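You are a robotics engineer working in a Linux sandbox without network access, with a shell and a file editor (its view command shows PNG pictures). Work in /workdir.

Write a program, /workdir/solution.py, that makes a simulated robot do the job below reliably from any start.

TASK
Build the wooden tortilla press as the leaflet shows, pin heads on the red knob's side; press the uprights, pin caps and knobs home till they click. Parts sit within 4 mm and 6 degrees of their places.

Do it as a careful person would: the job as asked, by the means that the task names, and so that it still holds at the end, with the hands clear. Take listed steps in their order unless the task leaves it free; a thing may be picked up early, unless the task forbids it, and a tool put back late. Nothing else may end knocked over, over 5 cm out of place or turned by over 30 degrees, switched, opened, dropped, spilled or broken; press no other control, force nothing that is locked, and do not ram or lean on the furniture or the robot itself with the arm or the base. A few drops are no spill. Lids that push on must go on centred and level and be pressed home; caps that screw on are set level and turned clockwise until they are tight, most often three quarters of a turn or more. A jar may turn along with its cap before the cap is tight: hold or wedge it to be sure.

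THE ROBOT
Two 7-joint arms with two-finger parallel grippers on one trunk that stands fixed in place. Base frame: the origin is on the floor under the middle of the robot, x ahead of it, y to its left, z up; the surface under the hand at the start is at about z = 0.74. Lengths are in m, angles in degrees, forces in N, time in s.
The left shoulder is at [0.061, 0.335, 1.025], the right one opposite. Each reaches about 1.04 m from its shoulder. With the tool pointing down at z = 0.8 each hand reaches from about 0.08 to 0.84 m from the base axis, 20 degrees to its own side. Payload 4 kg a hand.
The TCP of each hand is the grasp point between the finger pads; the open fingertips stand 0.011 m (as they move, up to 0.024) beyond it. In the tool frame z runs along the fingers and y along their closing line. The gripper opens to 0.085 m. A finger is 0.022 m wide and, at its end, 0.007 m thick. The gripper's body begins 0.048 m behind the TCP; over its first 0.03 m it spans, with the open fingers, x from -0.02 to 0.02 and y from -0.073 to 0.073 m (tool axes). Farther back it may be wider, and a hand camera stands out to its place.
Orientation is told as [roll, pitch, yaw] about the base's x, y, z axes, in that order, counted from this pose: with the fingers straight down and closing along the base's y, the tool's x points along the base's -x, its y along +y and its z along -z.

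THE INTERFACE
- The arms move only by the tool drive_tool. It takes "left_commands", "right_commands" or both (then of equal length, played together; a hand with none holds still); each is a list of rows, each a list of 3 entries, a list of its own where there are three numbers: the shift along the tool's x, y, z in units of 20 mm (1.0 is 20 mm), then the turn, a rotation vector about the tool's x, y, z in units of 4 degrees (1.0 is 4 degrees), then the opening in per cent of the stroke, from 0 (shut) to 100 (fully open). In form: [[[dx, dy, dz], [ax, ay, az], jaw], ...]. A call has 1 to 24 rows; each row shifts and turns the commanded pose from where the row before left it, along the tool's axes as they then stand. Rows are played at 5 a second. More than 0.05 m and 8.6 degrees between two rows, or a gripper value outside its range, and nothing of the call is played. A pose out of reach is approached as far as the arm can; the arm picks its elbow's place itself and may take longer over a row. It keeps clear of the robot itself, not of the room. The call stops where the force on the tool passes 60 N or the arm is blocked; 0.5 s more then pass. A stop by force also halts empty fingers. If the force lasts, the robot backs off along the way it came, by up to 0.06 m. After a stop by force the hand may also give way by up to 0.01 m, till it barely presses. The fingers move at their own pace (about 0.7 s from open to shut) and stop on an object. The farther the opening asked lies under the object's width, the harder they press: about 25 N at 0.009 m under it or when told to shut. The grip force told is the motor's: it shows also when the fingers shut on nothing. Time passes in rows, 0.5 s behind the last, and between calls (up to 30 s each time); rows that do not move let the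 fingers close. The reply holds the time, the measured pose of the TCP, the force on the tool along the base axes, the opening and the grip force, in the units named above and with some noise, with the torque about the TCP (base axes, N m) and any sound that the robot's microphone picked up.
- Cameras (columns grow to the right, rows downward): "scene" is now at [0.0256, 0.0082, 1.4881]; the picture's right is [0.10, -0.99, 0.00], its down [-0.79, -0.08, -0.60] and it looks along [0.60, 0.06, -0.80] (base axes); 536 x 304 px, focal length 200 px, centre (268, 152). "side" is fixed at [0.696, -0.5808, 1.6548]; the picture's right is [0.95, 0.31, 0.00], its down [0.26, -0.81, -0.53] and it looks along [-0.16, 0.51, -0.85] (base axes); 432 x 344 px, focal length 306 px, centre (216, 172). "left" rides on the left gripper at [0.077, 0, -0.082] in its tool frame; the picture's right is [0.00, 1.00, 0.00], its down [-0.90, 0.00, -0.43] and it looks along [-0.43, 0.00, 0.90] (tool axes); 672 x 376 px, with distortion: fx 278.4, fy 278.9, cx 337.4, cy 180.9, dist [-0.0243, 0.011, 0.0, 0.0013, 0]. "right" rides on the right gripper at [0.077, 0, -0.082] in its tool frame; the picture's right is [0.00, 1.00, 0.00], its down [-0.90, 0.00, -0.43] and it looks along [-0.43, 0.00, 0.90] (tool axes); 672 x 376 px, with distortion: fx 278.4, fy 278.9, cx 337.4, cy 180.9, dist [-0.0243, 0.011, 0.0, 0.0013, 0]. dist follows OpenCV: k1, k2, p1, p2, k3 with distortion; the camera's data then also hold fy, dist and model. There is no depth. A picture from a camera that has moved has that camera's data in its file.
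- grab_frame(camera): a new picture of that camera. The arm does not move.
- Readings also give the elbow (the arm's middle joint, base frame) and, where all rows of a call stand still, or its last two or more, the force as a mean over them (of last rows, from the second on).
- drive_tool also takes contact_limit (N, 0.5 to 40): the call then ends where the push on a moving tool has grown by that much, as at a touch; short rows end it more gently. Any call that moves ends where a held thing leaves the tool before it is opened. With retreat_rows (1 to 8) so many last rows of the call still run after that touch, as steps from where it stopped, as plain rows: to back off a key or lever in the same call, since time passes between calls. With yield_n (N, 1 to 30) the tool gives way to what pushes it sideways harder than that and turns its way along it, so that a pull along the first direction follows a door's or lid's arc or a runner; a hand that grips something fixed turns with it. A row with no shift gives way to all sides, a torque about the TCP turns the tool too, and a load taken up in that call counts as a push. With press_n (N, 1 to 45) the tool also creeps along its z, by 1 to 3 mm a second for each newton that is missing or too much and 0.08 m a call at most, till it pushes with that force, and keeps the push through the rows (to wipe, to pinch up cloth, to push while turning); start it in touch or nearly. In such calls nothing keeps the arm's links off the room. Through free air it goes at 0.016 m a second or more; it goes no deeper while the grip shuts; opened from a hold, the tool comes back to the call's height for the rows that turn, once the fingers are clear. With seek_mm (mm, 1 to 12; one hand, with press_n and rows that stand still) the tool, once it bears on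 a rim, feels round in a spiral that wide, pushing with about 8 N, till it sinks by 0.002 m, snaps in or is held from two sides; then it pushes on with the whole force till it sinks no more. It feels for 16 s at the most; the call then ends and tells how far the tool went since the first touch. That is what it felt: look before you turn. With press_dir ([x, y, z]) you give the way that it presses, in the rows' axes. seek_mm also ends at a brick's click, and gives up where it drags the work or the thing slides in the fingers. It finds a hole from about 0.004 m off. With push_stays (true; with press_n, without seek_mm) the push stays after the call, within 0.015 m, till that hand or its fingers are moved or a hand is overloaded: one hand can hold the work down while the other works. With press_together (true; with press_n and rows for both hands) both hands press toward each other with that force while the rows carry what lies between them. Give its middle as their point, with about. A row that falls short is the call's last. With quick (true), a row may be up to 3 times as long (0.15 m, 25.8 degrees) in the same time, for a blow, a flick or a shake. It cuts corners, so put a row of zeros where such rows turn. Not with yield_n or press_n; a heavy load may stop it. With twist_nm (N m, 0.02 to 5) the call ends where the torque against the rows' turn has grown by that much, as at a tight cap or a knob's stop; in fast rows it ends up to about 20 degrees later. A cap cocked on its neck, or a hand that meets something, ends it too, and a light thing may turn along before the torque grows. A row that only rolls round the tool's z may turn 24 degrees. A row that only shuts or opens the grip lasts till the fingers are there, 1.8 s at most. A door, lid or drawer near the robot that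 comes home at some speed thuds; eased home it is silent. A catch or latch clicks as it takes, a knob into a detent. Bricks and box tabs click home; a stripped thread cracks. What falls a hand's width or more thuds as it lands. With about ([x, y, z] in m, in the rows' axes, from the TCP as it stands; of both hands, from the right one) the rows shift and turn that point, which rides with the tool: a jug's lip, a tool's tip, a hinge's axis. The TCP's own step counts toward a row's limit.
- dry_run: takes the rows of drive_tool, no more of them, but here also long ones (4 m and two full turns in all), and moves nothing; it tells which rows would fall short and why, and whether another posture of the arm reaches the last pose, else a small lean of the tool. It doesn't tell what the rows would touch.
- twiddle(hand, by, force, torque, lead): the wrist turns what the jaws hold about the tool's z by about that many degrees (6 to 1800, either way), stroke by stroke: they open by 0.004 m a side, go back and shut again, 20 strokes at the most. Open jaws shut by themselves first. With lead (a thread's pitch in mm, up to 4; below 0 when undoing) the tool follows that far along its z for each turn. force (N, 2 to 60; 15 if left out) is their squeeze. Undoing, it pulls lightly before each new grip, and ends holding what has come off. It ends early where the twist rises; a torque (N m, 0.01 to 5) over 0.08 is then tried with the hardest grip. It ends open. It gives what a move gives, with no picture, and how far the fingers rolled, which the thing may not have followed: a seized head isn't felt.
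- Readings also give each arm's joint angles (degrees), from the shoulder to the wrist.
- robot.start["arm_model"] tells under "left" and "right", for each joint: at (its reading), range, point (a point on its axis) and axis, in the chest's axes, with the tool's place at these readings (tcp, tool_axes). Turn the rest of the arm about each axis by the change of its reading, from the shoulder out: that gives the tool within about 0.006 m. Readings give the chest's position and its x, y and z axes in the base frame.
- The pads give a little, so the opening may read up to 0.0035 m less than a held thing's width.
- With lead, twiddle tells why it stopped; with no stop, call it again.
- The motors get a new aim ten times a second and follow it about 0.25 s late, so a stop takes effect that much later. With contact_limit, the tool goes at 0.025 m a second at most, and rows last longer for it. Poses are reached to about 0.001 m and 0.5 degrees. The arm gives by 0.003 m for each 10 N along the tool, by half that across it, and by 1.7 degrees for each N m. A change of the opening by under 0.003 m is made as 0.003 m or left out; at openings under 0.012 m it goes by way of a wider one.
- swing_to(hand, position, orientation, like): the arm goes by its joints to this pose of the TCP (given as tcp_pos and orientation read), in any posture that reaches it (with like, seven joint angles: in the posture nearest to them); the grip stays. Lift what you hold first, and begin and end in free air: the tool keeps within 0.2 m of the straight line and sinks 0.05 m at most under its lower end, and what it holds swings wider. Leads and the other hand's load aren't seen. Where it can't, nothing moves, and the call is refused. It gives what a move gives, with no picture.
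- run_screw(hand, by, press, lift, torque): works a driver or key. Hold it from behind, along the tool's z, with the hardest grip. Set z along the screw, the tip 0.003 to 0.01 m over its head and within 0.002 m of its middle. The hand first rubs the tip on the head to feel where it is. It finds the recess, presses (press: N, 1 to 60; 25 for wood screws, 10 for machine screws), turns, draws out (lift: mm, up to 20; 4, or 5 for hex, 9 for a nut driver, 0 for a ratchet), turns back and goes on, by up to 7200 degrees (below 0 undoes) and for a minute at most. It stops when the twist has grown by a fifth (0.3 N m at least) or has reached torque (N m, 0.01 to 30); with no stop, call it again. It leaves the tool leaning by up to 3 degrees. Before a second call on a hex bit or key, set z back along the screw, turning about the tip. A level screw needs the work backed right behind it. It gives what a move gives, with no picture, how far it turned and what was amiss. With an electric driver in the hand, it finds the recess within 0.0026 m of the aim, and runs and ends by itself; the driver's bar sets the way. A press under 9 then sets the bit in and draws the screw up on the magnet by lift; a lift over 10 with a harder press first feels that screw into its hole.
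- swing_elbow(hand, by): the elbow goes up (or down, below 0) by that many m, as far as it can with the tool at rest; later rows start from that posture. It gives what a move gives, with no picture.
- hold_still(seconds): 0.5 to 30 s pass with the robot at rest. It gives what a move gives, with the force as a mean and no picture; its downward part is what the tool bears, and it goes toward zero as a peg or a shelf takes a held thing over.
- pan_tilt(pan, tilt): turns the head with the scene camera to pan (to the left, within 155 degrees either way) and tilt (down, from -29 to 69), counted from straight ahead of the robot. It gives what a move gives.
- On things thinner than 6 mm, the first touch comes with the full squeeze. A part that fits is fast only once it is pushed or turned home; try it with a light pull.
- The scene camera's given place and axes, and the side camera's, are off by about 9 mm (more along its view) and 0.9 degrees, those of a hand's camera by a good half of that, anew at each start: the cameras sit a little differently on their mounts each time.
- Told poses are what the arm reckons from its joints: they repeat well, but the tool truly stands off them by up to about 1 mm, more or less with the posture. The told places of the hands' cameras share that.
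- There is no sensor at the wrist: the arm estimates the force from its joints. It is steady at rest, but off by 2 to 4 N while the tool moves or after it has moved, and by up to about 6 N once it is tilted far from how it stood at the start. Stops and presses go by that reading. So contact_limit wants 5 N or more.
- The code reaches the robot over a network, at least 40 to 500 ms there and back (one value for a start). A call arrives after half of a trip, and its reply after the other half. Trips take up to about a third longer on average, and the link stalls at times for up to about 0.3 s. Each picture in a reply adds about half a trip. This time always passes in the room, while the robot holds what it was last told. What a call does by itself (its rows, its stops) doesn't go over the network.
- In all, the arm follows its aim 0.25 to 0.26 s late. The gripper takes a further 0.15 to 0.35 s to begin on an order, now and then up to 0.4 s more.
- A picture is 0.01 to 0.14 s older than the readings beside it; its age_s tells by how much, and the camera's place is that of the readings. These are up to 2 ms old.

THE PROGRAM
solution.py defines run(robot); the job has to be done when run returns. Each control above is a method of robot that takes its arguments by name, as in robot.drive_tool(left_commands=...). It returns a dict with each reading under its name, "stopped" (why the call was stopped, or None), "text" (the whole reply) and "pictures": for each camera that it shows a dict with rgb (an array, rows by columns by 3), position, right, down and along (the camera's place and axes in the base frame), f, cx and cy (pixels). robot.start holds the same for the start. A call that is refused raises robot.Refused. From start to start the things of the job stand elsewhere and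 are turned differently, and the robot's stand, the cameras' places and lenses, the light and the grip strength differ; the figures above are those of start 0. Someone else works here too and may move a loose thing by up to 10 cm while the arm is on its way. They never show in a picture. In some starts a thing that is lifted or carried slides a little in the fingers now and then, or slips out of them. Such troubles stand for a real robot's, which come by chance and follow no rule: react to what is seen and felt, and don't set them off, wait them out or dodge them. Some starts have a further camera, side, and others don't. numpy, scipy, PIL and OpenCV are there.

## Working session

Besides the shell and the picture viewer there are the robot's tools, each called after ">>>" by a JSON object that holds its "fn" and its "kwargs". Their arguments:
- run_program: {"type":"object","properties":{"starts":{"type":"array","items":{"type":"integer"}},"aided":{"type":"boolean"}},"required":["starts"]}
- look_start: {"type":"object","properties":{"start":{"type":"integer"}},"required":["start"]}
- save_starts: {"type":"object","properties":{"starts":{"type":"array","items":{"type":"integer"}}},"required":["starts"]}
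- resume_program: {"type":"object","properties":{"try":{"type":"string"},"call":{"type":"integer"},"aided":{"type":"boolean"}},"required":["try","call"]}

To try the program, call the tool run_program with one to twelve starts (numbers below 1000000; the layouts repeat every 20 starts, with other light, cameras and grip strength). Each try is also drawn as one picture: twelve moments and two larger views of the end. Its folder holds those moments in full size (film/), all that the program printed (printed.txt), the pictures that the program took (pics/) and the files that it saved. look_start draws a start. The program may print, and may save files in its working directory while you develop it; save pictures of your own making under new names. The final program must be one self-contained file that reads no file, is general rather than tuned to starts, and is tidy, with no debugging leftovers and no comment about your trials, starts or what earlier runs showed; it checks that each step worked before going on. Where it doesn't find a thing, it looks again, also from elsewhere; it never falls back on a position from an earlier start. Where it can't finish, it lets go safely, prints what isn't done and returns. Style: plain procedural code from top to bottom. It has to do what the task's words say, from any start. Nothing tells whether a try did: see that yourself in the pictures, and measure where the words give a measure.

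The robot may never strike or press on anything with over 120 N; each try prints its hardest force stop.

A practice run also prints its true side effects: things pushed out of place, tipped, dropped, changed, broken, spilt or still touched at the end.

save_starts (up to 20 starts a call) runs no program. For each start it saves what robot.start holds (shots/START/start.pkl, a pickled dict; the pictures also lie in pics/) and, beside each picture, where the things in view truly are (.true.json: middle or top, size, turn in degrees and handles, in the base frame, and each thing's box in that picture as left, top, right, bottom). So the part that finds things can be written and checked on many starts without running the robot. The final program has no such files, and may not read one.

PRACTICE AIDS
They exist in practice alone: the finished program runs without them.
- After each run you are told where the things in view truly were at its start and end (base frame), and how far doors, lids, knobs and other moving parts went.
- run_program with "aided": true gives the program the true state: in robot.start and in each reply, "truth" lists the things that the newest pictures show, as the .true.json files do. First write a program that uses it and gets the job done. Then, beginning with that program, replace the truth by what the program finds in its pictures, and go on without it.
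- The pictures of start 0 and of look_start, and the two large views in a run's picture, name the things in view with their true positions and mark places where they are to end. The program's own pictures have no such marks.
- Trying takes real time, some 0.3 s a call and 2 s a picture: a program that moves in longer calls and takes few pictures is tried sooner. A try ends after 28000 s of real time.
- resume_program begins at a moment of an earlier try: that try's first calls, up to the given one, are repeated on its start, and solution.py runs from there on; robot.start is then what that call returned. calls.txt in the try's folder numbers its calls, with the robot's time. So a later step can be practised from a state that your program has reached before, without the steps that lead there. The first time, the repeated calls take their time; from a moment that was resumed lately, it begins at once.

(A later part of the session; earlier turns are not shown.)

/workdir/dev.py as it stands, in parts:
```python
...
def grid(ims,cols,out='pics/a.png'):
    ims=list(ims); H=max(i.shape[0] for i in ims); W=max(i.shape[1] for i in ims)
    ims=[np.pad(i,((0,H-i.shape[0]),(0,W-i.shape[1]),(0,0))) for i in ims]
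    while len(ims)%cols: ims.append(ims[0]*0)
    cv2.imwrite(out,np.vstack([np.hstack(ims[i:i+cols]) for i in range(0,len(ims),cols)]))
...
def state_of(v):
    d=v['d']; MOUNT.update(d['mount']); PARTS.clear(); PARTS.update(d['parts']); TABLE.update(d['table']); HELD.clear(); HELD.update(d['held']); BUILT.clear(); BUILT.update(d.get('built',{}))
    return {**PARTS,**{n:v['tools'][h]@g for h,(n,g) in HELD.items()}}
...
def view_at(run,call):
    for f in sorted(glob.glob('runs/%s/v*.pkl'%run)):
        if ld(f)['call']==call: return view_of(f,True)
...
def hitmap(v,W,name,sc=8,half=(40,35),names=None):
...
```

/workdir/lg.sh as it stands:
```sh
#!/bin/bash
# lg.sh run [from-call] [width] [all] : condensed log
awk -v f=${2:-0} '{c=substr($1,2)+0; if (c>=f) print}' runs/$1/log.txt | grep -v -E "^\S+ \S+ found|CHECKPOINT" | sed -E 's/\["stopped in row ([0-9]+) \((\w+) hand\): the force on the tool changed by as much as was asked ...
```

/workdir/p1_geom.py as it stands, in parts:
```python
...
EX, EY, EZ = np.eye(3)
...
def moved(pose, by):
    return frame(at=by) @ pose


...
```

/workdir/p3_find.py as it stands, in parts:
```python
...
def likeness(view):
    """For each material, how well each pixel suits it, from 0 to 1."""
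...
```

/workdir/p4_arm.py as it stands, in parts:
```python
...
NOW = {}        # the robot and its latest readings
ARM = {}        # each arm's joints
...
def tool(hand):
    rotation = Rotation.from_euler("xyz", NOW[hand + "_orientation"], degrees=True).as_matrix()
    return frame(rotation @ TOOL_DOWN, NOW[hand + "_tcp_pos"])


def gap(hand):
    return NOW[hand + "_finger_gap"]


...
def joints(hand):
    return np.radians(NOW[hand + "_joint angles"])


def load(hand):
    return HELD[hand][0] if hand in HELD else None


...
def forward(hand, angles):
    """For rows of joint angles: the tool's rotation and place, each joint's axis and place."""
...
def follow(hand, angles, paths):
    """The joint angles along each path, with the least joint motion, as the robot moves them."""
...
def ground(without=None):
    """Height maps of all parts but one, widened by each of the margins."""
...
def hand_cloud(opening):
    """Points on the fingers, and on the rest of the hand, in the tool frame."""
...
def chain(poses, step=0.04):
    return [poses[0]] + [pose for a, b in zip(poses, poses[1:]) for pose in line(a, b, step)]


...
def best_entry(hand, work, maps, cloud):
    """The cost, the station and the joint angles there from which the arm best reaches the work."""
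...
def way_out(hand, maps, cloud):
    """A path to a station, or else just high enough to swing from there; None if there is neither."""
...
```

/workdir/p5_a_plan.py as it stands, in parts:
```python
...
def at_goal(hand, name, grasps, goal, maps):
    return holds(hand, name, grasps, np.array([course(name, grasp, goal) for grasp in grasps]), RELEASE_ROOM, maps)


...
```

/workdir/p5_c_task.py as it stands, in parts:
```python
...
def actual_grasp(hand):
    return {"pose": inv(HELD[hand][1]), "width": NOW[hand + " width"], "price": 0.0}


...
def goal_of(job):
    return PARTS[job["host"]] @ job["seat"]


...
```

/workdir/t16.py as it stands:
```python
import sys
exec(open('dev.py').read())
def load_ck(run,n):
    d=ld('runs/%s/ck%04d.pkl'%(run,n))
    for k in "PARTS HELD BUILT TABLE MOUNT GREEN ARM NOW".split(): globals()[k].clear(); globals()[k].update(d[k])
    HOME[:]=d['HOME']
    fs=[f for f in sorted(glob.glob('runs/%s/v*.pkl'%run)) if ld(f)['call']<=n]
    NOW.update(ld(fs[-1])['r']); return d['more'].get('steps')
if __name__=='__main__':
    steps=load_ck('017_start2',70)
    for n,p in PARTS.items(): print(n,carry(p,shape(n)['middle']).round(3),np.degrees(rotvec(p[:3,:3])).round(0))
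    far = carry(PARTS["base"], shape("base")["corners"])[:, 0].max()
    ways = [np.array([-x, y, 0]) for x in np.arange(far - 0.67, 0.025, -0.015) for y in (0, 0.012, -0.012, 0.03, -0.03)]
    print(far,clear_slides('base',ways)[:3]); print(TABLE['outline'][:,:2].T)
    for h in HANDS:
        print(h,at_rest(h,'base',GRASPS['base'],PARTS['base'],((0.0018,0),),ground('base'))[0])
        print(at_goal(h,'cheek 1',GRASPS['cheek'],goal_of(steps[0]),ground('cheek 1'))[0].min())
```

>>> {"fn": "run_program", "kwargs": {"starts": [2,1,4,6], "aided": true}}

```text
start 2: the program ran to its end; ended at 1283 s after 748 calls; force stops 0; side effects: none; picture: runs/018_start2/film.png
truly, at the start (base frame, m): tortilla press base middle [0.661, -0.069, 0.756], turned -94.0 degrees; long pin middle [0.62, -0.388, 0.802], turned -90.0 degrees; short pin middle [0.62, -0.445, 0.79], turned -90.0 degrees; press plate middle [0.601, 0.267, 0.769], turned -85.0 degrees; press lever middle [0.636, 0.094, 0.764], turned -90.0 degrees; hinge cheek middle [0.773, -0.288, 0.749], turned 143.0 degrees; hinge cheek middle [0.708, -0.219, 0.749], turned 130.0 degrees; lever post middle [0.752, -0.349, 0.749], turned -89.0 degrees; lever post middle [0.778, -0.46, 0.749], turned 40.0 degrees; pin cap middle [0.62, -0.332, 0.776], turned -90.0 degrees; pin cap middle [0.62, -0.275, 0.776], turned -90.0 degrees; small red knob middle [0.555, -0.305, 0.782], turned -90.0 degrees; large green knob middle [0.555, -0.41, 0.786], turned -90.0 degrees; socket block middle [0.625, -0.36, 0.754], turned -90.0 degrees; parts board middle [0.604, 0.232, 0.743], turned -85.0 degrees
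truly, at the end (base frame, m): tortilla press base middle [0.603, -0.068, 0.756], turned -94.0 degrees; long pin middle [0.713, -0.077, 0.792], turned 176.0 degrees; short pin middle [0.493, -0.063, 0.832], turned -6.0 degrees; press plate middle [0.624, -0.068, 0.795], turned -94.0 degrees; press lever middle [0.613, -0.069, 0.838], turned -93.0 degrees; hinge cheek middle [0.71, -0.109, 0.782], turned -93.0 degrees; hinge cheek middle [0.715, -0.041, 0.782], turned -93.0 degrees; lever post middle [0.492, -0.083, 0.802], turned -93.0 degrees; lever post middle [0.494, -0.039, 0.802], turned 86.0 degrees; pin cap middle [0.496, -0.022, 0.831], turned -4.0 degrees; pin cap middle [0.716, -0.024, 0.792], turned -3.0 degrees; small red knob middle [0.542, -0.121, 0.807], turned -78.0 degrees; large green knob middle [0.722, -0.075, 0.863], turned -93.0 degrees
The press is built.

start 1: the program ran to its end; ended at 548 s after 341 calls; force stops 0; side effects: none; picture: runs/018_start1/film.png
truly, at the start (base frame, m): tortilla press base middle [0.675, 0.103, 0.756], turned 97.0 degrees; long pin middle [0.62, -0.238, 0.802], turned -90.0 degrees; short pin middle [0.62, -0.295, 0.79], turned -90.0 degrees; press plate middle [0.651, 0.424, 0.769], turned 7.0 degrees; press lever middle [0.606, 0.282, 0.765], turned -88.0 degrees; hinge cheek middle [0.718, -0.056, 0.749], turned -165.0 degrees; hinge cheek middle [0.791, -0.179, 0.749], turned 109.0 degrees; lever post middle [0.794, -0.087, 0.749], turned -90.0 degrees; lever post middle [0.753, -0.3, 0.749], turned 94.0 degrees; pin cap middle [0.62, -0.182, 0.776], turned -90.0 degrees; pin cap middle [0.62, -0.125, 0.776], turned -90.0 degrees; small red knob middle [0.555, -0.155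, 0.782], turned -90.0 degrees; large green knob middle [0.555, -0.26, 0.786], turned -90.0 degrees; socket block middle [0.625, -0.21, 0.754], turned -90.0 degrees; parts board middle [0.603, 0.387, 0.743], turned -88.0 degrees
truly, at the end (base frame, m): tortilla press base middle [0.611, 0.104, 0.756], turned 97.0 degrees; long pin middle [0.62, -0.238, 0.802], turned -90.0 degrees; short pin middle [0.62, -0.295, 0.79], turned -90.0 degrees; press plate middle [0.651, 0.424, 0.769], turned 7.0 degrees; press lever middle [0.606, 0.282, 0.765], turned -88.0 degrees; hinge cheek middle [0.505, 0.057, 0.782], turned 97.0 degrees; hinge cheek middle [0.501, -0.05, 0.749], turned 179.0 degrees; lever post middle [0.794, -0.087, 0.749], turned -90.0 degrees; lever post middle [0.753, -0.3, 0.749], turned 94.0 degrees; pin cap middle [0.62, -0.182, 0.776], turned -90.0 degrees; pin cap middle [0.62, -0.125, 0.776], turned -90.0 degrees; small red knob middle [0.555, -0.155, 0.782], turned -90.0 degrees; large green knob middle [0.555, -0.26, 0.786], turned -90.0 degrees
Trouble: the left arm can't get to the place of the cheek 2
Trouble: the left arm can't get to the place of the cheek 2
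Trouble: the left arm can't get to the place of the cheek 2
Trouble: the left arm can't get to the place of the cheek 2
Not done: cheek, plate, long pin, cap, red knob, post, post, lever, short pin, cap, green knob

start 4: the program ran to its end; ended at 1397 s after 890 calls; force stops 0; side effects: none; picture: runs/018_start4/film.png
truly, at the start (base frame, m): tortilla press base middle [0.603, 0.024, 0.756], turned -113.0 degrees; long pin middle [0.57, -0.288, 0.802], turned -90.0 degrees; short pin middle [0.57, -0.345, 0.79], turned -90.0 degrees; press plate middle [0.589, 0.361, 0.769], turned -82.0 degrees; press lever middle [0.575, 0.221, 0.765], turned -89.0 degrees; hinge cheek middle [0.73, -0.145, 0.749], turned 113.0 degrees; hinge cheek middle [0.645, -0.232, 0.778], turned -90.0 degrees; lever post middle [0.706, -0.289, 0.788], turned -36.0 degrees; lever post middle [0.723, -0.361, 0.749], turned -74.0 degrees; pin cap middle [0.57, -0.232, 0.776], turned -90.0 degrees; pin cap middle [0.57, -0.175, 0.776], turned -90.0 degrees; small red knob middle [0.505, -0.205, 0.782], turned -90.0 degrees; large green knob middle [0.505, -0.31, 0.786], turned -90.0 degrees; socket block middle [0.575, -0.26, 0.754], turned -90.0 degrees; parts board middle [0.574, 0.326, 0.743], turned -89.0 degrees; leaflet middle [0.916, 0.031, 0.873], turned -87.0 degrees
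truly, at the end (base frame, m): tortilla press base middle [0.568, 0.07, 0.756], turned -98.0 degrees; long pin middle [0.678, 0.053, 0.792], turned 172.0 degrees; short pin middle [0.46, 0.084, 0.832], turned 172.0 degrees; press plate middle [0.59, 0.067, 0.795], turned -98.0 degrees; press lever middle [0.578, 0.068, 0.838], turned -98.0 degrees; hinge cheek middle [0.673, 0.02, 0.782], turned 82.0 degrees; hinge cheek middle [0.682, 0.088, 0.782], turned -98.0 degrees; lever post middle [0.463, 0.107, 0.802], turned 82.0 degrees; lever post middle [0.456, 0.064, 0.802], turned -98.0 degrees; pin cap middle [0.466, 0.124, 0.832], turned -8.0 degrees; pin cap middle [0.685, 0.106, 0.792], turned 172.0 degrees; small red knob middle [0.504, 0.021, 0.807], turned -95.0 degrees; large green knob middle [0.686, 0.053, 0.863], turned -83.0 degrees
Trouble: the plate isn't fully in its place
Trouble: the base isn't where it was
Trouble: the long pin didn't slide as it should
Trouble: the long pin isn't where it was
Trouble: the fingers met something beside the post 1
The press is built.

start 6: the program ran to its end; ended at 651 s after 394 calls; force stops 0; side effects: none; picture: runs/018_start6/film.png
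truly, at the start (base frame, m): tortilla press base middle [0.661, 0.07, 0.756], turned 5.0 degrees; long pin middle [0.62, -0.238, 0.802], turned -90.0 degrees; short pin middle [0.62, -0.295, 0.79], turned -90.0 degrees; press plate middle [0.543, 0.41, 0.769], turned -83.0 degrees; press lever middle [0.624, 0.265, 0.765], turned -90.0 degrees; hinge cheek middle [0.779, -0.113, 0.749], turned 32.0 degrees; hinge cheek middle [0.781, -0.177, 0.749], turned -156.0 degrees; lever post middle [0.763, -0.273, 0.749], turned 107.0 degrees; lever post middle [0.695, -0.295, 0.798], turned -90.0 degrees; pin cap middle [0.62, -0.182, 0.776], turned -90.0 degrees; pin cap middle [0.62, -0.125, 0.776], turned -90.0 degrees; small red knob middle [0.555, -0.155, 0.782], turned -90.0 degrees; large green knob middle [0.555, -0.26, 0.786], turned -90.0 degrees; parts board middle [0.625, 0.37, 0.743], turned -90.0 degrees
truly, at the end (base frame, m): tortilla press base middle [0.599, 0.07, 0.756], turned 5.0 degrees; long pin middle [0.655, 0.394, 0.754], turned -97.0 degrees; short pin middle [0.62, -0.295, 0.79], turned -90.0 degrees; press plate middle [0.596, 0.09, 0.795], turned 5.0 degrees; press lever middle [0.624, 0.265, 0.765], turned -90.0 degrees; hinge cheek middle [0.622, 0.183, 0.782], turned -175.0 degrees; hinge cheek middle [0.554, 0.176, 0.782], turned -175.0 degrees; lever post middle [0.763, -0.273, 0.749], turned 107.0 degrees; lever post middle [0.695, -0.295, 0.798], turned -90.0 degrees; pin cap middle [0.62, -0.182, 0.776], turned -90.0 degrees; pin cap middle [0.62, -0.125, 0.776], turned -90.0 degrees; small red knob middle [0.555, -0.155, 0.782], turned -90.0 degrees; large green knob middle [0.555, -0.26, 0.786], turned -90.0 degrees
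Trouble: the left arm can't get to the place of the long pin
Trouble: the long pin isn't where it was
Trouble: the long pin isn't where it was
Trouble: the long pin isn't where it was
Not done: long pin, cap, red knob, post, post, lever, short pin, cap, green knob
```

```bash
cd /workdir; ./lg.sh 018_start1 70 170 | head -50; echo; ./lg.sh 018_start6 230 170 | head -60
```

```text
[83 162s/50] pulled [-0.0647 0. 0. ] [-0.0639 0.0003 -0. ] [4.9 1.1 0.1]
[88 168s/54] take cheek 1 right cost 3.4818 lean 90 0 open 0.05 True
[117 215s/57] take cheek 1 left cost 0.8928 lean 45 45 open 0.05 False
[136 244s/58] bring cheek 1 0.354 0.044 45
[140 251s/58] grip cheek 1 0.529 [0. -0.1 0. ] [-0. -0.2 0. ]
[140 251s/59] grip again cheek 1 0.5529 [-0. -0.2 0.2] [-0.2 -0.3 0.1] 0.199
[152 266s/59] felt [-0.8 0.2 0.8] [0.3 0.1] [2.2 2.3 2.9]
[153 268s/59] {'press_n': 36} ['heard: snap']
[153 268s/59] pressed home [-1.1 0.4 -2.5] [1.2 0.1] [-2.9 9.6 34.5]
[158 274s/59] sits cheek 1 [-0.2 0.1 -0.9] [-0. 0.] cheek 1 err [0.6 0.3 -0.9] tilt 0/0
[158 274s/59] STEP 1 cheek
[158 274s/60] drag cheek 2 [-0.0125 -0.0217 0. ]
[166 299s/60] poke cheek 2 right 20 0.3394
[170 302s/61] {'contact_limit': 5} [touch 3]
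[176 309s/64] take cheek 2 right cost 3.7035 lean 110 20 open 0.05 True
[192 332s/65] grip cheek 2 0.5695 [-0.5 0.1 -0.1] [0. 0.2 -0. ]
[201 344s/66] take cheek 2 left cost 1.0272 lean 60 30 open 0.05 False
[218 370s/67] bring cheek 2 0.4751 0.044 60
[220 374s/67] REFUSED swing_to it found no way there; nothing moved
[220 374s/68] TROUBLE the left arm can't get to the place of the cheek 2
[243 401s/72] STEP 1 cheek
[246 414s/72] bring cheek 2 0.4766 0.044 60
[248 417s/73] REFUSED swing_to it found no way there; nothing moved
[248 417s/73] TROUBLE the left arm can't get to the place of the cheek 2
[271 442s/78] STEP 1 cheek
[274 452s/78] bring cheek 2 0.4759 0.044 60
[276 456s/78] REFUSED swing_to it found no way there; nothing moved
[276 456s/78] TROUBLE the left arm can't get to the place of the cheek 2
[306 497s/84] grip cheek 2 0.4793 [1.6 -0.1 0.5] [-0. -1.4 -0. ]
[307 500s/84] {'contact_limit': 5} [touch 6]
[311 504s/85] STEP 1 cheek
[311 504s/88] take cheek 2 left cost 2.2829 lean 60 30 open 0.05 False
[327 525s/89] bring cheek 2 0.5841 0.044 60
[329 530s/89] REFUSED swing_to it found no way there; nothing moved
[329 530s/89] TROUBLE the left arm can't get to the place of the cheek 2

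[249 408s/66] grip long pin 0.4258 [0.6 -0.1 -0.2] [-0. -0.8 0. ]
[254 415s/67] confirm long pin 0.5887 [1. 1.6]
[254 415s/67] take long pin left cost 1.3606 lean 105 19 open 0.036 False
[259 421s/68] confirm long pin 0.4694 [1.1 0.4]
[270 436s/68] grip long pin 0.3622 [-0.1 -0.3 0.2] [0. 0.1 -0. ]
[270 436s/69] bring long pin 0.8226 0.03 46
[272 438s/69] {} ['stopped in row 4 (left hand): the held thing left the tool; the commanded pose is now the measured one']
[272 438s/69] TROUBLE the left arm can't get to the place of the long pin
[302 477s/76] STEP 2 plate
[302 477s/76] STEP 3 long pin
[302 477s/77] drag long pin [-0.1212 -0.07 0. ]
[311 513s/78] poke long pin left 45 0.5935
[313 514s/78] confirm long pin 0.1731 [3.5 3.6]
[313 514s/78] TROUBLE the long pin isn't where it was
[342 551s/85] STEP 2 plate
[342 551s/85] STEP 3 long pin
[342 551s/86] drag long pin [-0.1212 -0.07 0. ]
[350 579s/87] poke long pin left 45 0.8131
[352 580s/87] confirm long pin 0.2432 [1.7 0.9]
[352 580s/87] TROUBLE the long pin isn't where it was
[381 618s/93] STEP 2 plate
[381 618s/93] STEP 3 long pin
[381 618s/94] drag long pin [-0.1212 -0.07 0. ]
[387 637s/95] poke long pin left 45 0.8158
[389 638s/95] confirm long pin 0.2099 [1.6 0.8]
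[389 638s/95] TROUBLE the long pin isn't where it was
```

```bash
cd /workdir; ./lg.sh 018_start4 170 190 | grep -v -E "heard: snap|STEP" | head -90
```

```text
[175 306s/59] bring cheek 1 0.6021 0.044 37
[187 322s/59] grip cheek 1 0.5691 [0.1 -0. 0. ] [-0. 0.4 0. ]
[191 328s/59] felt [0.7 0.2 0.9] [-0.2 -0.3] [0.1 0.5 2.6]
[192 330s/59] pressed home [1.4 1.5 -2.8] [-1.2 -0.5] [-10.1 9.6 36.5]
[197 337s/60] sits cheek 1 [1.5 0.3 -0.2] [-1.1 -0.5] cheek 1 err [0.1 0.1 -0.2] tilt 1/0
[197 337s/60] take plate left cost 0.3374 lean 0 0 open 0.038 False
[211 357s/61] bring plate 0.089 0.032 0
[215 362s/62] grip plate 0.3727 [0.3 -0. 0. ] [-0. -1.3 -0. ]
[225 377s/63] felt [-0.4 0.6 0. ] [-0. 0.1 -0.2] [-1.1 1.3 -3.5]
[230 383s/64] sits plate [-0.1 3.3 -0.1] [-0.1 0. -0. ] plate err [0. 1.3 0.3] tilt 0/0
[230 383s/64] TROUBLE the plate isn't fully in its place
[259 419s/70] confirm green knob 0.5351 [0.9 0.4]
[259 419s/72] take plate left cost 0.4025 lean 0 0 open 0.038 False
[277 452s/73] bring plate 0.0318 0.032 0
[292 472s/74] felt [-0.4 0.3 -0.5] [0.1 0.1 0.1] [-0.8 1.4 -2.8]
[297 478s/74] sits plate [-0.1 0.5 -0.1] [-0. 0. 0.1] plate err [0.1 0.4 0.4] tilt 0/0
[297 478s/75] take long pin right cost 1.7038 lean 60 60 open 0.036 False
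[317 517s/77] bring long pin 1.0398 0.03 41
[330 535s/77] grip long pin 0.4823 [-0.1 0. 0. ] [0. 0.1 -0.1]
[334 545s/78] felt [-1.2 -0. 9.6] [0.4 0.1] [0.4 -0.4 0. ]
[340 552s/79] confirm base 0.1056 [0.6 0.1]
[340 552s/79] TROUBLE the base isn't where it was
[371 592s/83] confirm base 0.1442 [0.7 0.1]
[371 592s/85] confirm green knob 0.5736 [0.8 0.4]
[371 592s/87] confirm long pin 0.2028 [0.8 0.2]
[371 592s/90] drag long pin [0.0495 -0.0495 0. ]
[374 608s/90] poke long pin right 0 0.223
[376 609s/91] confirm long pin 0.5226 [1.9 2. ]
[384 621s/91] confirm long pin 0.5098 [1.1 0.9]
[384 621s/91] TROUBLE the long pin didn't slide as it should
[417 668s/97] take long pin right cost 2.5371 lean 75 11 open 0.036 False
[422 680s/98] confirm long pin 0.4094 [0.8 0.8]
[422 680s/98] TROUBLE the long pin isn't where it was
[455 728s/103] take long pin right cost 2.5434 lean 75 11 open 0.036 False
[471 753s/104] bring long pin 1.4862 0.026 21
[481 767s/105] confirm base 0.5283 [0.3 0.1]
[485 776s/105] felt [1.1 0.2 9.3] [-0. -0.1] [5.2 -0.5 -3.5]
[491 783s/105] confirm long pin 0.5625 [1.2 0. ]
[491 783s/105] sits long pin [0.1 0.5 8.3] [0. 0.] long pin err [-0.5 0.7 1.4] tilt 90/90
[496 803s/106] poke long pin right 52 1.2386
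[503 810s/106] pushed [0. 0. -0.2] [-0. 0.] [0.7 1.4 -0.1]
[508 816s/107] sits long pin [0.4 0.3 0.3] [0. -0.] long pin err [0.1 -0.7 1.7] tilt 90/90
[508 816s/109] take cap 1 left cost 3.4144 lean 38 38 open 0.036 False
[527 849s/110] bring cap 1 1.5324 0.026 53
[533 864s/110] poke long pin right 47 1.2478
[540 872s/110] pushed [0. -0. -0.2] [0. -0.] [1. 0.4 1.3]
[552 886s/111] felt [-0.4 -0.7 1.6] [-0.1 0.1] [0.4 4.6 -0.1]
[553 888s/111] squeeze 14 (([0. , 12.6, -1.7]), ([-1. , -6.9, 0. ]), ([0.6916, 0.1269, 0.8066])) (([-4.3, -8. , 2.8]), ([1. , 6.9, -0. ]), ([0.6688, -0.0275, 0.8022]))
[562 899s/112] sits cap 1 [-0.4 -0.9 0.6] [0. -0.] cap 1 err [0.7 2. 0.3] tilt 90/90
[562 899s/113] take red knob right cost 0.2776 lean 30 30 open 0.042 False
[569 913s/114] confirm red knob 0.5473 [0.8 0. ]
[580 927s/114] grip red knob 0.4727 [-0.6 -0. 0.4] [-0. 0.3 -0. ]
[580 927s/115] bring red knob 0.1085 0.036 30
[584 932s/115] grip red knob 0.5294 [-0.4 -0. 0.4] [-0. 0.2 -0. ]
[592 942s/116] confirm plate 0.492 [0.1 0.1]
[596 948s/116] {'contact_limit': 7} [touch 4]
[596 948s/116] felt [0.2 -0.8 9.9] [-0.1 0.1] [-1.8 1. 1.5]
[597 950s/116] pressed [-0.1 -0.6 10. ] [0.6 0.3] [-4.7 0.1 9. ]
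[598 951s/116] {'contact_limit': 7} [touch 3]
[598 951s/116] felt [-0.2 -0.3 10.2] [0.3 0. ] [-1. 0.6 0. ]
[599 956s/116] {'press_n': 10, 'seek_mm': 4} ['the right tool went since the first touch: [-0.001, -0.0009, -0.009]', 'stopped in row 8 (right hand): it sank and bears again, or is held from
[599 956s/116] pressed [0.5 -1.7 1.1] [0.2 0.6] [0.6 0.5 1.6]
[600 956s/116] felt [0.6 -1.1 0.9] [-0.2 0.3] [-2.6 0.9 4.1]
[601 959s/116] pressed home [-0.6 -0.5 -0.3] [0.6 0.3] [-6.7 -6.1 34.8]
[606 965s/116] sits red knob [-0.1 -0.5 -0.9] [0. 0.] red knob err [1.1 -0.3 -2. ] tilt 0/0
[606 965s/122] take post 2 right cost 0.2681 lean 15 15 open 0.032 False
[622 994s/123] bring post 2 0.1814 0.026 14
[638 1017s/124] {'contact_limit': 7} [touch 5]
[638 1017s/124] felt [-0.4 -0. 0.7] [0.1 0.2] [-1. 1.5 1. ]
[639 1019s/124] pressed home [-0.4 0.3 -0.5] [0.2 0.1] [-9.3 -8.2 35.7]
[644 1026s/124] sits post 2 [0.4 -0.4 0.9] [0. 0.] post 2 err [0.2 -0.3 1.4] tilt 0/0
[644 1026s/127] take post 1 right cost 2.9099 lean 110 20 open 0.05 True
[651 1042s/128] {'contact_limit': 7} [touch 8]
[651 1042s/128] TROUBLE the fingers met something beside the post 1
[682 1081s/132] confirm post 1 0.0 [2.2 0.4]
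[682 1081s/132] confirm green knob 0.5456 [1.1 0.3]
[682 1081s/134] take post 1 right cost 1.2455 lean 45 45 open 0.05 False
[698 1108s/135] bring post 1 0.297 0.044 44
[710 1124s/136] grip post 1 0.5939 [-0.3 -0. 0.2] [0. 0.4 -0. ]
[710 1124s/136] confirm base 0.5331 [0.2 0. ]
[712 1128s/136] felt [-0.2 0. 1.2] [0.1 -0. ] [1.4 2.5 4.2]
[713 1130s/136] pressed home [-1.3 0.2 0.1] [1.2 -0.4] [-4.8 -5. 35.8]
[718 1137s/136] confirm base 0.572 [0.4 0. ]
[718 1137s/136] confirm post 1 0.5724 [2.2 1.2]
[718 1137s/136] sits post 1 [-2.2 -0.1 0.2] [1.2 -0.2] post 1 err [1.6 1.9 0.4] tilt 1/0
[718 1137s/136] take lever left cost 1.3186 lean 0 0 open 0.038 False
[737 1170s/137] bring lever 0.0582 0.032 0
[751 1188s/138] felt [0.5 -0.1 1.6] [-0.3 -0.1 -0. ] [0.4 1.4 2.9]
[756 1194s/139] sits lever [0.3 0.3 1.6] [-0.4 -0.1 0.1] lever err [-2.2 1.2 0.8] tilt 0/0
[756 1194s/140] take short pin left cost 1.2455 lean 52 52 open 0.036 False
```

```bash
cd /workdir; cat > t28.py <<'E'
exec(open('t16.py').read().split("if __name__")[0])
ims=[]
for run,call,n in (('018_start6',254,'long pin'),('018_start6',259,'long pin'),('018_start6',270,'long pin'),('018_start6',313,'long pin'),('018_start4',330,'long pin'),('018_start4',340,'long pin')):
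    v=view_at(run,call); W=state_of(v); likeness(v)
    ims.append(hitmap(v,W,n,sc=2,half=(105,100),names=[n]+['base','cheek 1','cheek 2']*(run[-1]=='4')))
grid(ims,3)
E
python3 t28.py; ./lg.sh 018_start6 215 170 1 | head -22; grep -n "swing_to" -B3 runs/018_start1/calls.txt | tail -5 | cut -c1-400
```

```text
[219 363s/63] grip plate 0.7785 [-0.1 0. 0.1] [0. -0.1 -0.1]
[219 363s/63] sight 33 plate err [-1.3 0.2 -0.4] tilt 0/0
[219 363s/63] confirm base 0.7224 [0.4 0. ]
[223 370s/63] felt [-0.8 -0.7 -0.3] [-0. 0.2 0.1] [2.2 -0.7 -4.6]
[228 376s/63] confirm base 0.6749 [0.5 0. ]
[228 376s/63] sight 34 base err [-2.4 -0.2 -0.3] tilt 0/0 
[228 376s/63] confirm plate 0.7247 [0.4 0.1]
[228 376s/63] sits plate [-0.2 -0. -0.3] [0. 0.1 0. ] plate err [-1.5 0.2 -0.1] tilt 0/0
[228 376s/63] STEP 3 long pin
[228 376s/65] take long pin left cost 2.6998 lean 45 45 open 0.036 True
[233 385s/65] confirm long pin 0.8192 [0.8 0.2]
[233 385s/65] sight 35 long pin err [-1.2 0.1 0.2] tilt 0/180 
[241 397s/65] shut 0.022 39.4 [2.4 1.4 -0.4]
[244 399s/66] grip long pin 0.7222 [-0.5 -0.1 0.2] [-0.2 -0.2 0.2]
[244 399s/66] sight 36 long pin err [-1. -0.3 0.5] tilt 0/179
[249 408s/66] grip long pin 0.4258 [0.6 -0.1 -0.2] [-0. -0.8 0. ]
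[249 408s/67] grip again long pin 0.8421 [-0.6 -0. 4.2] [0. -6.4 0. ] 18.7774
[254 415s/67] confirm long pin 0.5887 [1. 1.6]
[254 415s/67] sight 38 long pin err [1.8 -0.9 0.6] tilt 86/94 
[254 415s/67] take long pin left cost 1.3606 lean 105 19 open 0.036 False
[259 421s/68] confirm long pin 0.4694 [1.1 0.4]
[259 421s/68] sight 39 long pin err [1.3 -0.2 0.6] tilt 86/94 
--
157-157 274.0 s drive_tool
158-158 274.1 s grab_frame
159-159 277.8 s drive_tool
160:160 287.0 s swing_to
```

View /workdir/pics/a.png

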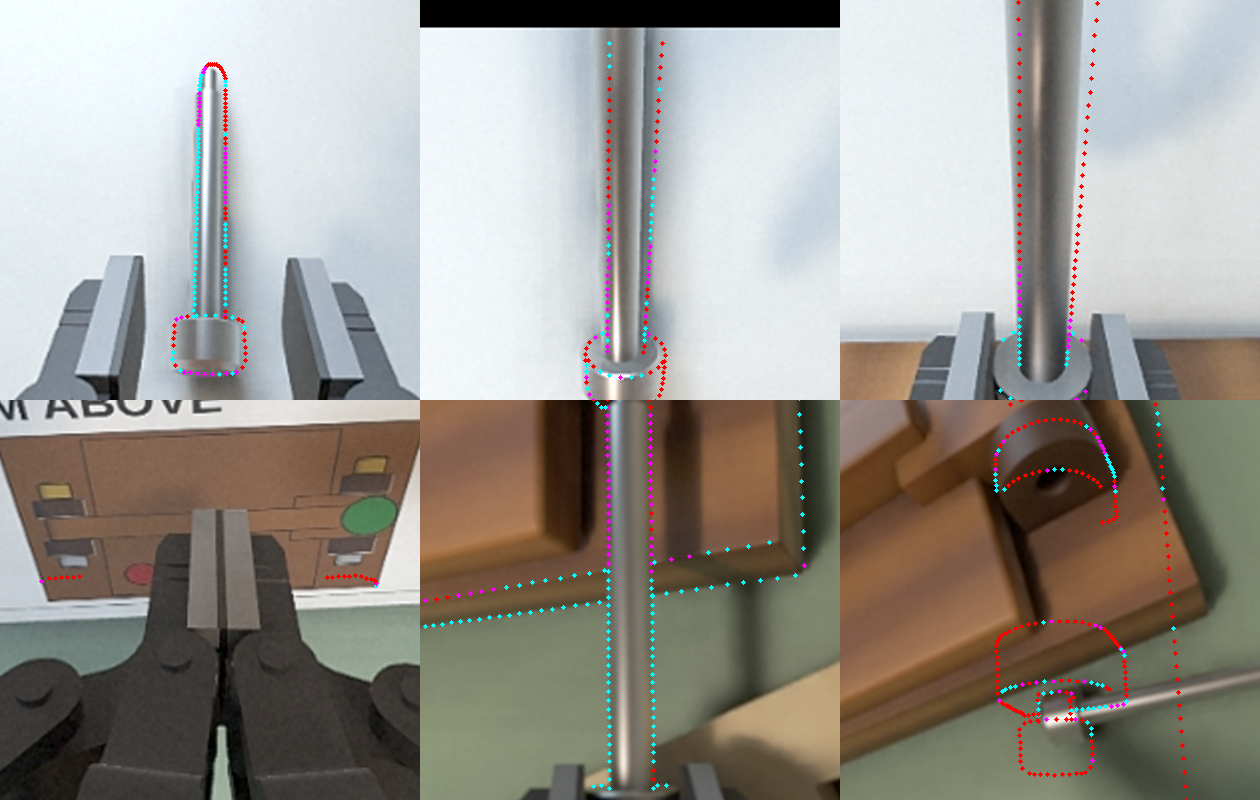

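```bash
cd /workdir; cat > t29.py <<'E'
exec(open('t16.py').read().split("if __name__")[0])
steps=load_ck('018_start1',158); v=view_at('018_start1',218); state_of(v); NOW.update(v['d']['r'])
hand='left'; job=steps[1]; name=load(hand); maps=ground(name)
(cost,), ((waiting, inmost),), (opening,) = at_goal(hand, name, [actual_grasp(hand)], goal_of(job), maps)
work=chain([moved(waiting,.025*EZ),waiting,inmost],.02); cloud=np.vstack(hand_cloud(gap(hand)))
print(tool(hand)[:3,3],tool(hand)[:3,2],np.degrees(joints(hand)).round(),'->',waiting[:3,3],waiting[:3,2],waiting[:3,0])
c,there,ang=best_entry(hand,work,maps,cloud); away=way_out(hand,maps,cloud)
q0=follow(hand,joints(hand)[None],np.array(away)[None])[0,-1]
print(c,np.degrees(q0).round(),np.degrees(ang).round(),away[-1][:3,3],there[:3,3])
Q=np.linspace(q0,ang,11); print(forward(hand,Q)[1].round(2))
print(np.degrees(ARM['left']['range']).round().tolist())
E
python3 t29.py; grep -h "swing_to" runs/01[0-8]*/log.txt | cut -d' ' -f3- | sort | uniq -c
```

```text
[0.5165 0.3667 0.8226] [-0.2523 -0.4352 -0.8643] [-46.  66. -60.  79.  28.  76. -71.] -> [0.4957 0.1431 0.8178] [ 0.1006 -0.8602 -0.5   ] [ 0.0581 -0.4966  0.866 ]
0.054000008141165866 [-50.  34. -79.  89.   9.  85. -88.] [  8.  10.  14.  97. 152. -76. -82.] [0.404  0.2378 1.07  ] [0.4483 0.2286 1.07  ]
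[[0.4  0.24 1.07]
 [0.51 0.28 1.03]
 [0.61 0.32 1.04]
 [0.7  0.34 1.08]
 [0.75 0.32 1.14]
 [0.77 0.27 1.18]
 [0.75 0.21 1.2 ]
 [0.7  0.17 1.18]
 [0.63 0.15 1.14]
 [0.55 0.17 1.1 ]
 [0.45 0.23 1.07]]
[[-175.0, 175.0], [-126.0, 126.0], [-175.0, 175.0], [2.0, 145.0], [-175.0, 175.0], [-117.0, 117.0], [-175.0, 175.0]]
     21    swing_to {'hand': 'left'} []
      1    swing_to {'hand': 'right'} ['stops so far: 1, the hardest at 60 N']
     41    swing_to {'hand': 'right'} []
      4 REFUSED swing_to it found no way there; nothing moved
```

```bash
cd /workdir && wc -l p*.py dbg.py fake.py dev.py && cat build.sh lg.sh par.sh
```

```text
   245 p1_geom.py
   159 p2_fit.py
   228 p3_find.py
   452 p4_arm.py
   235 p5_a_plan.py
   160 p5_b_see.py
   548 p5_c_task.py
    78 dbg.py
    86 fake.py
    93 dev.py
  2284 total
#!/bin/bash
# dev build: parts + dbg + given main [+ checkpoint file]
cat p1_geom.py p2_fit.py p3_find.py p4_arm.py p5_*.py dbg.py ${1:-main.py} > solution.py
if [ -n "$2" ]; then echo "_CK='$(base64 -w0 $2)'" >> solution.py; fi
python3 -c "import ast;ast.parse(open('solution.py').read())" && wc -l solution.py
#!/bin/bash
# lg.sh run [from-call] [width] [all] : condensed log
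awk -v f=${2:-0} '{c=substr($1,2)+0; if (c>=f) print}' runs/$1/log.txt | grep -v -E "^\S+ \S+ found|CHECKPOINT" | sed -E 's/\["stopped in row ([0-9]+) \((\w+) hand\): the force on the tool changed by as much as was asked[^"]*"/[touch \1/; s/drive_tool //; s/array//g; s/  +/ /g; s/\[ /[/g' | awk -v all=${4:-0} 'all==1 || !(($3=="confirm" || $3=="grip") && match($0,/ 0\.[6-9][0-9]* \[/)) && $3!="sight" && $3!="shut" && $3!="swing_to" && $3!="eased"' | cut -c1-${3:-220}
#!/bin/bash
# par.sh script a b c ... : splits the arguments over two processes
export OMP_NUM_THREADS=1 OPENBLAS_NUM_THREADS=1 OPENCV_FOR_THREADS_NUM=1
s=$1; shift; A=(); B=(); i=0; for x in "$@"; do if (( i++ % 2 == 0 )); then A+=($x); else B+=($x); fi; done
python3 $s "${A[@]}" > o1.txt 2>&1 & python3 $s "${B[@]}" > o2.txt 2>&1; wait; cat o1.txt o2.txt
```

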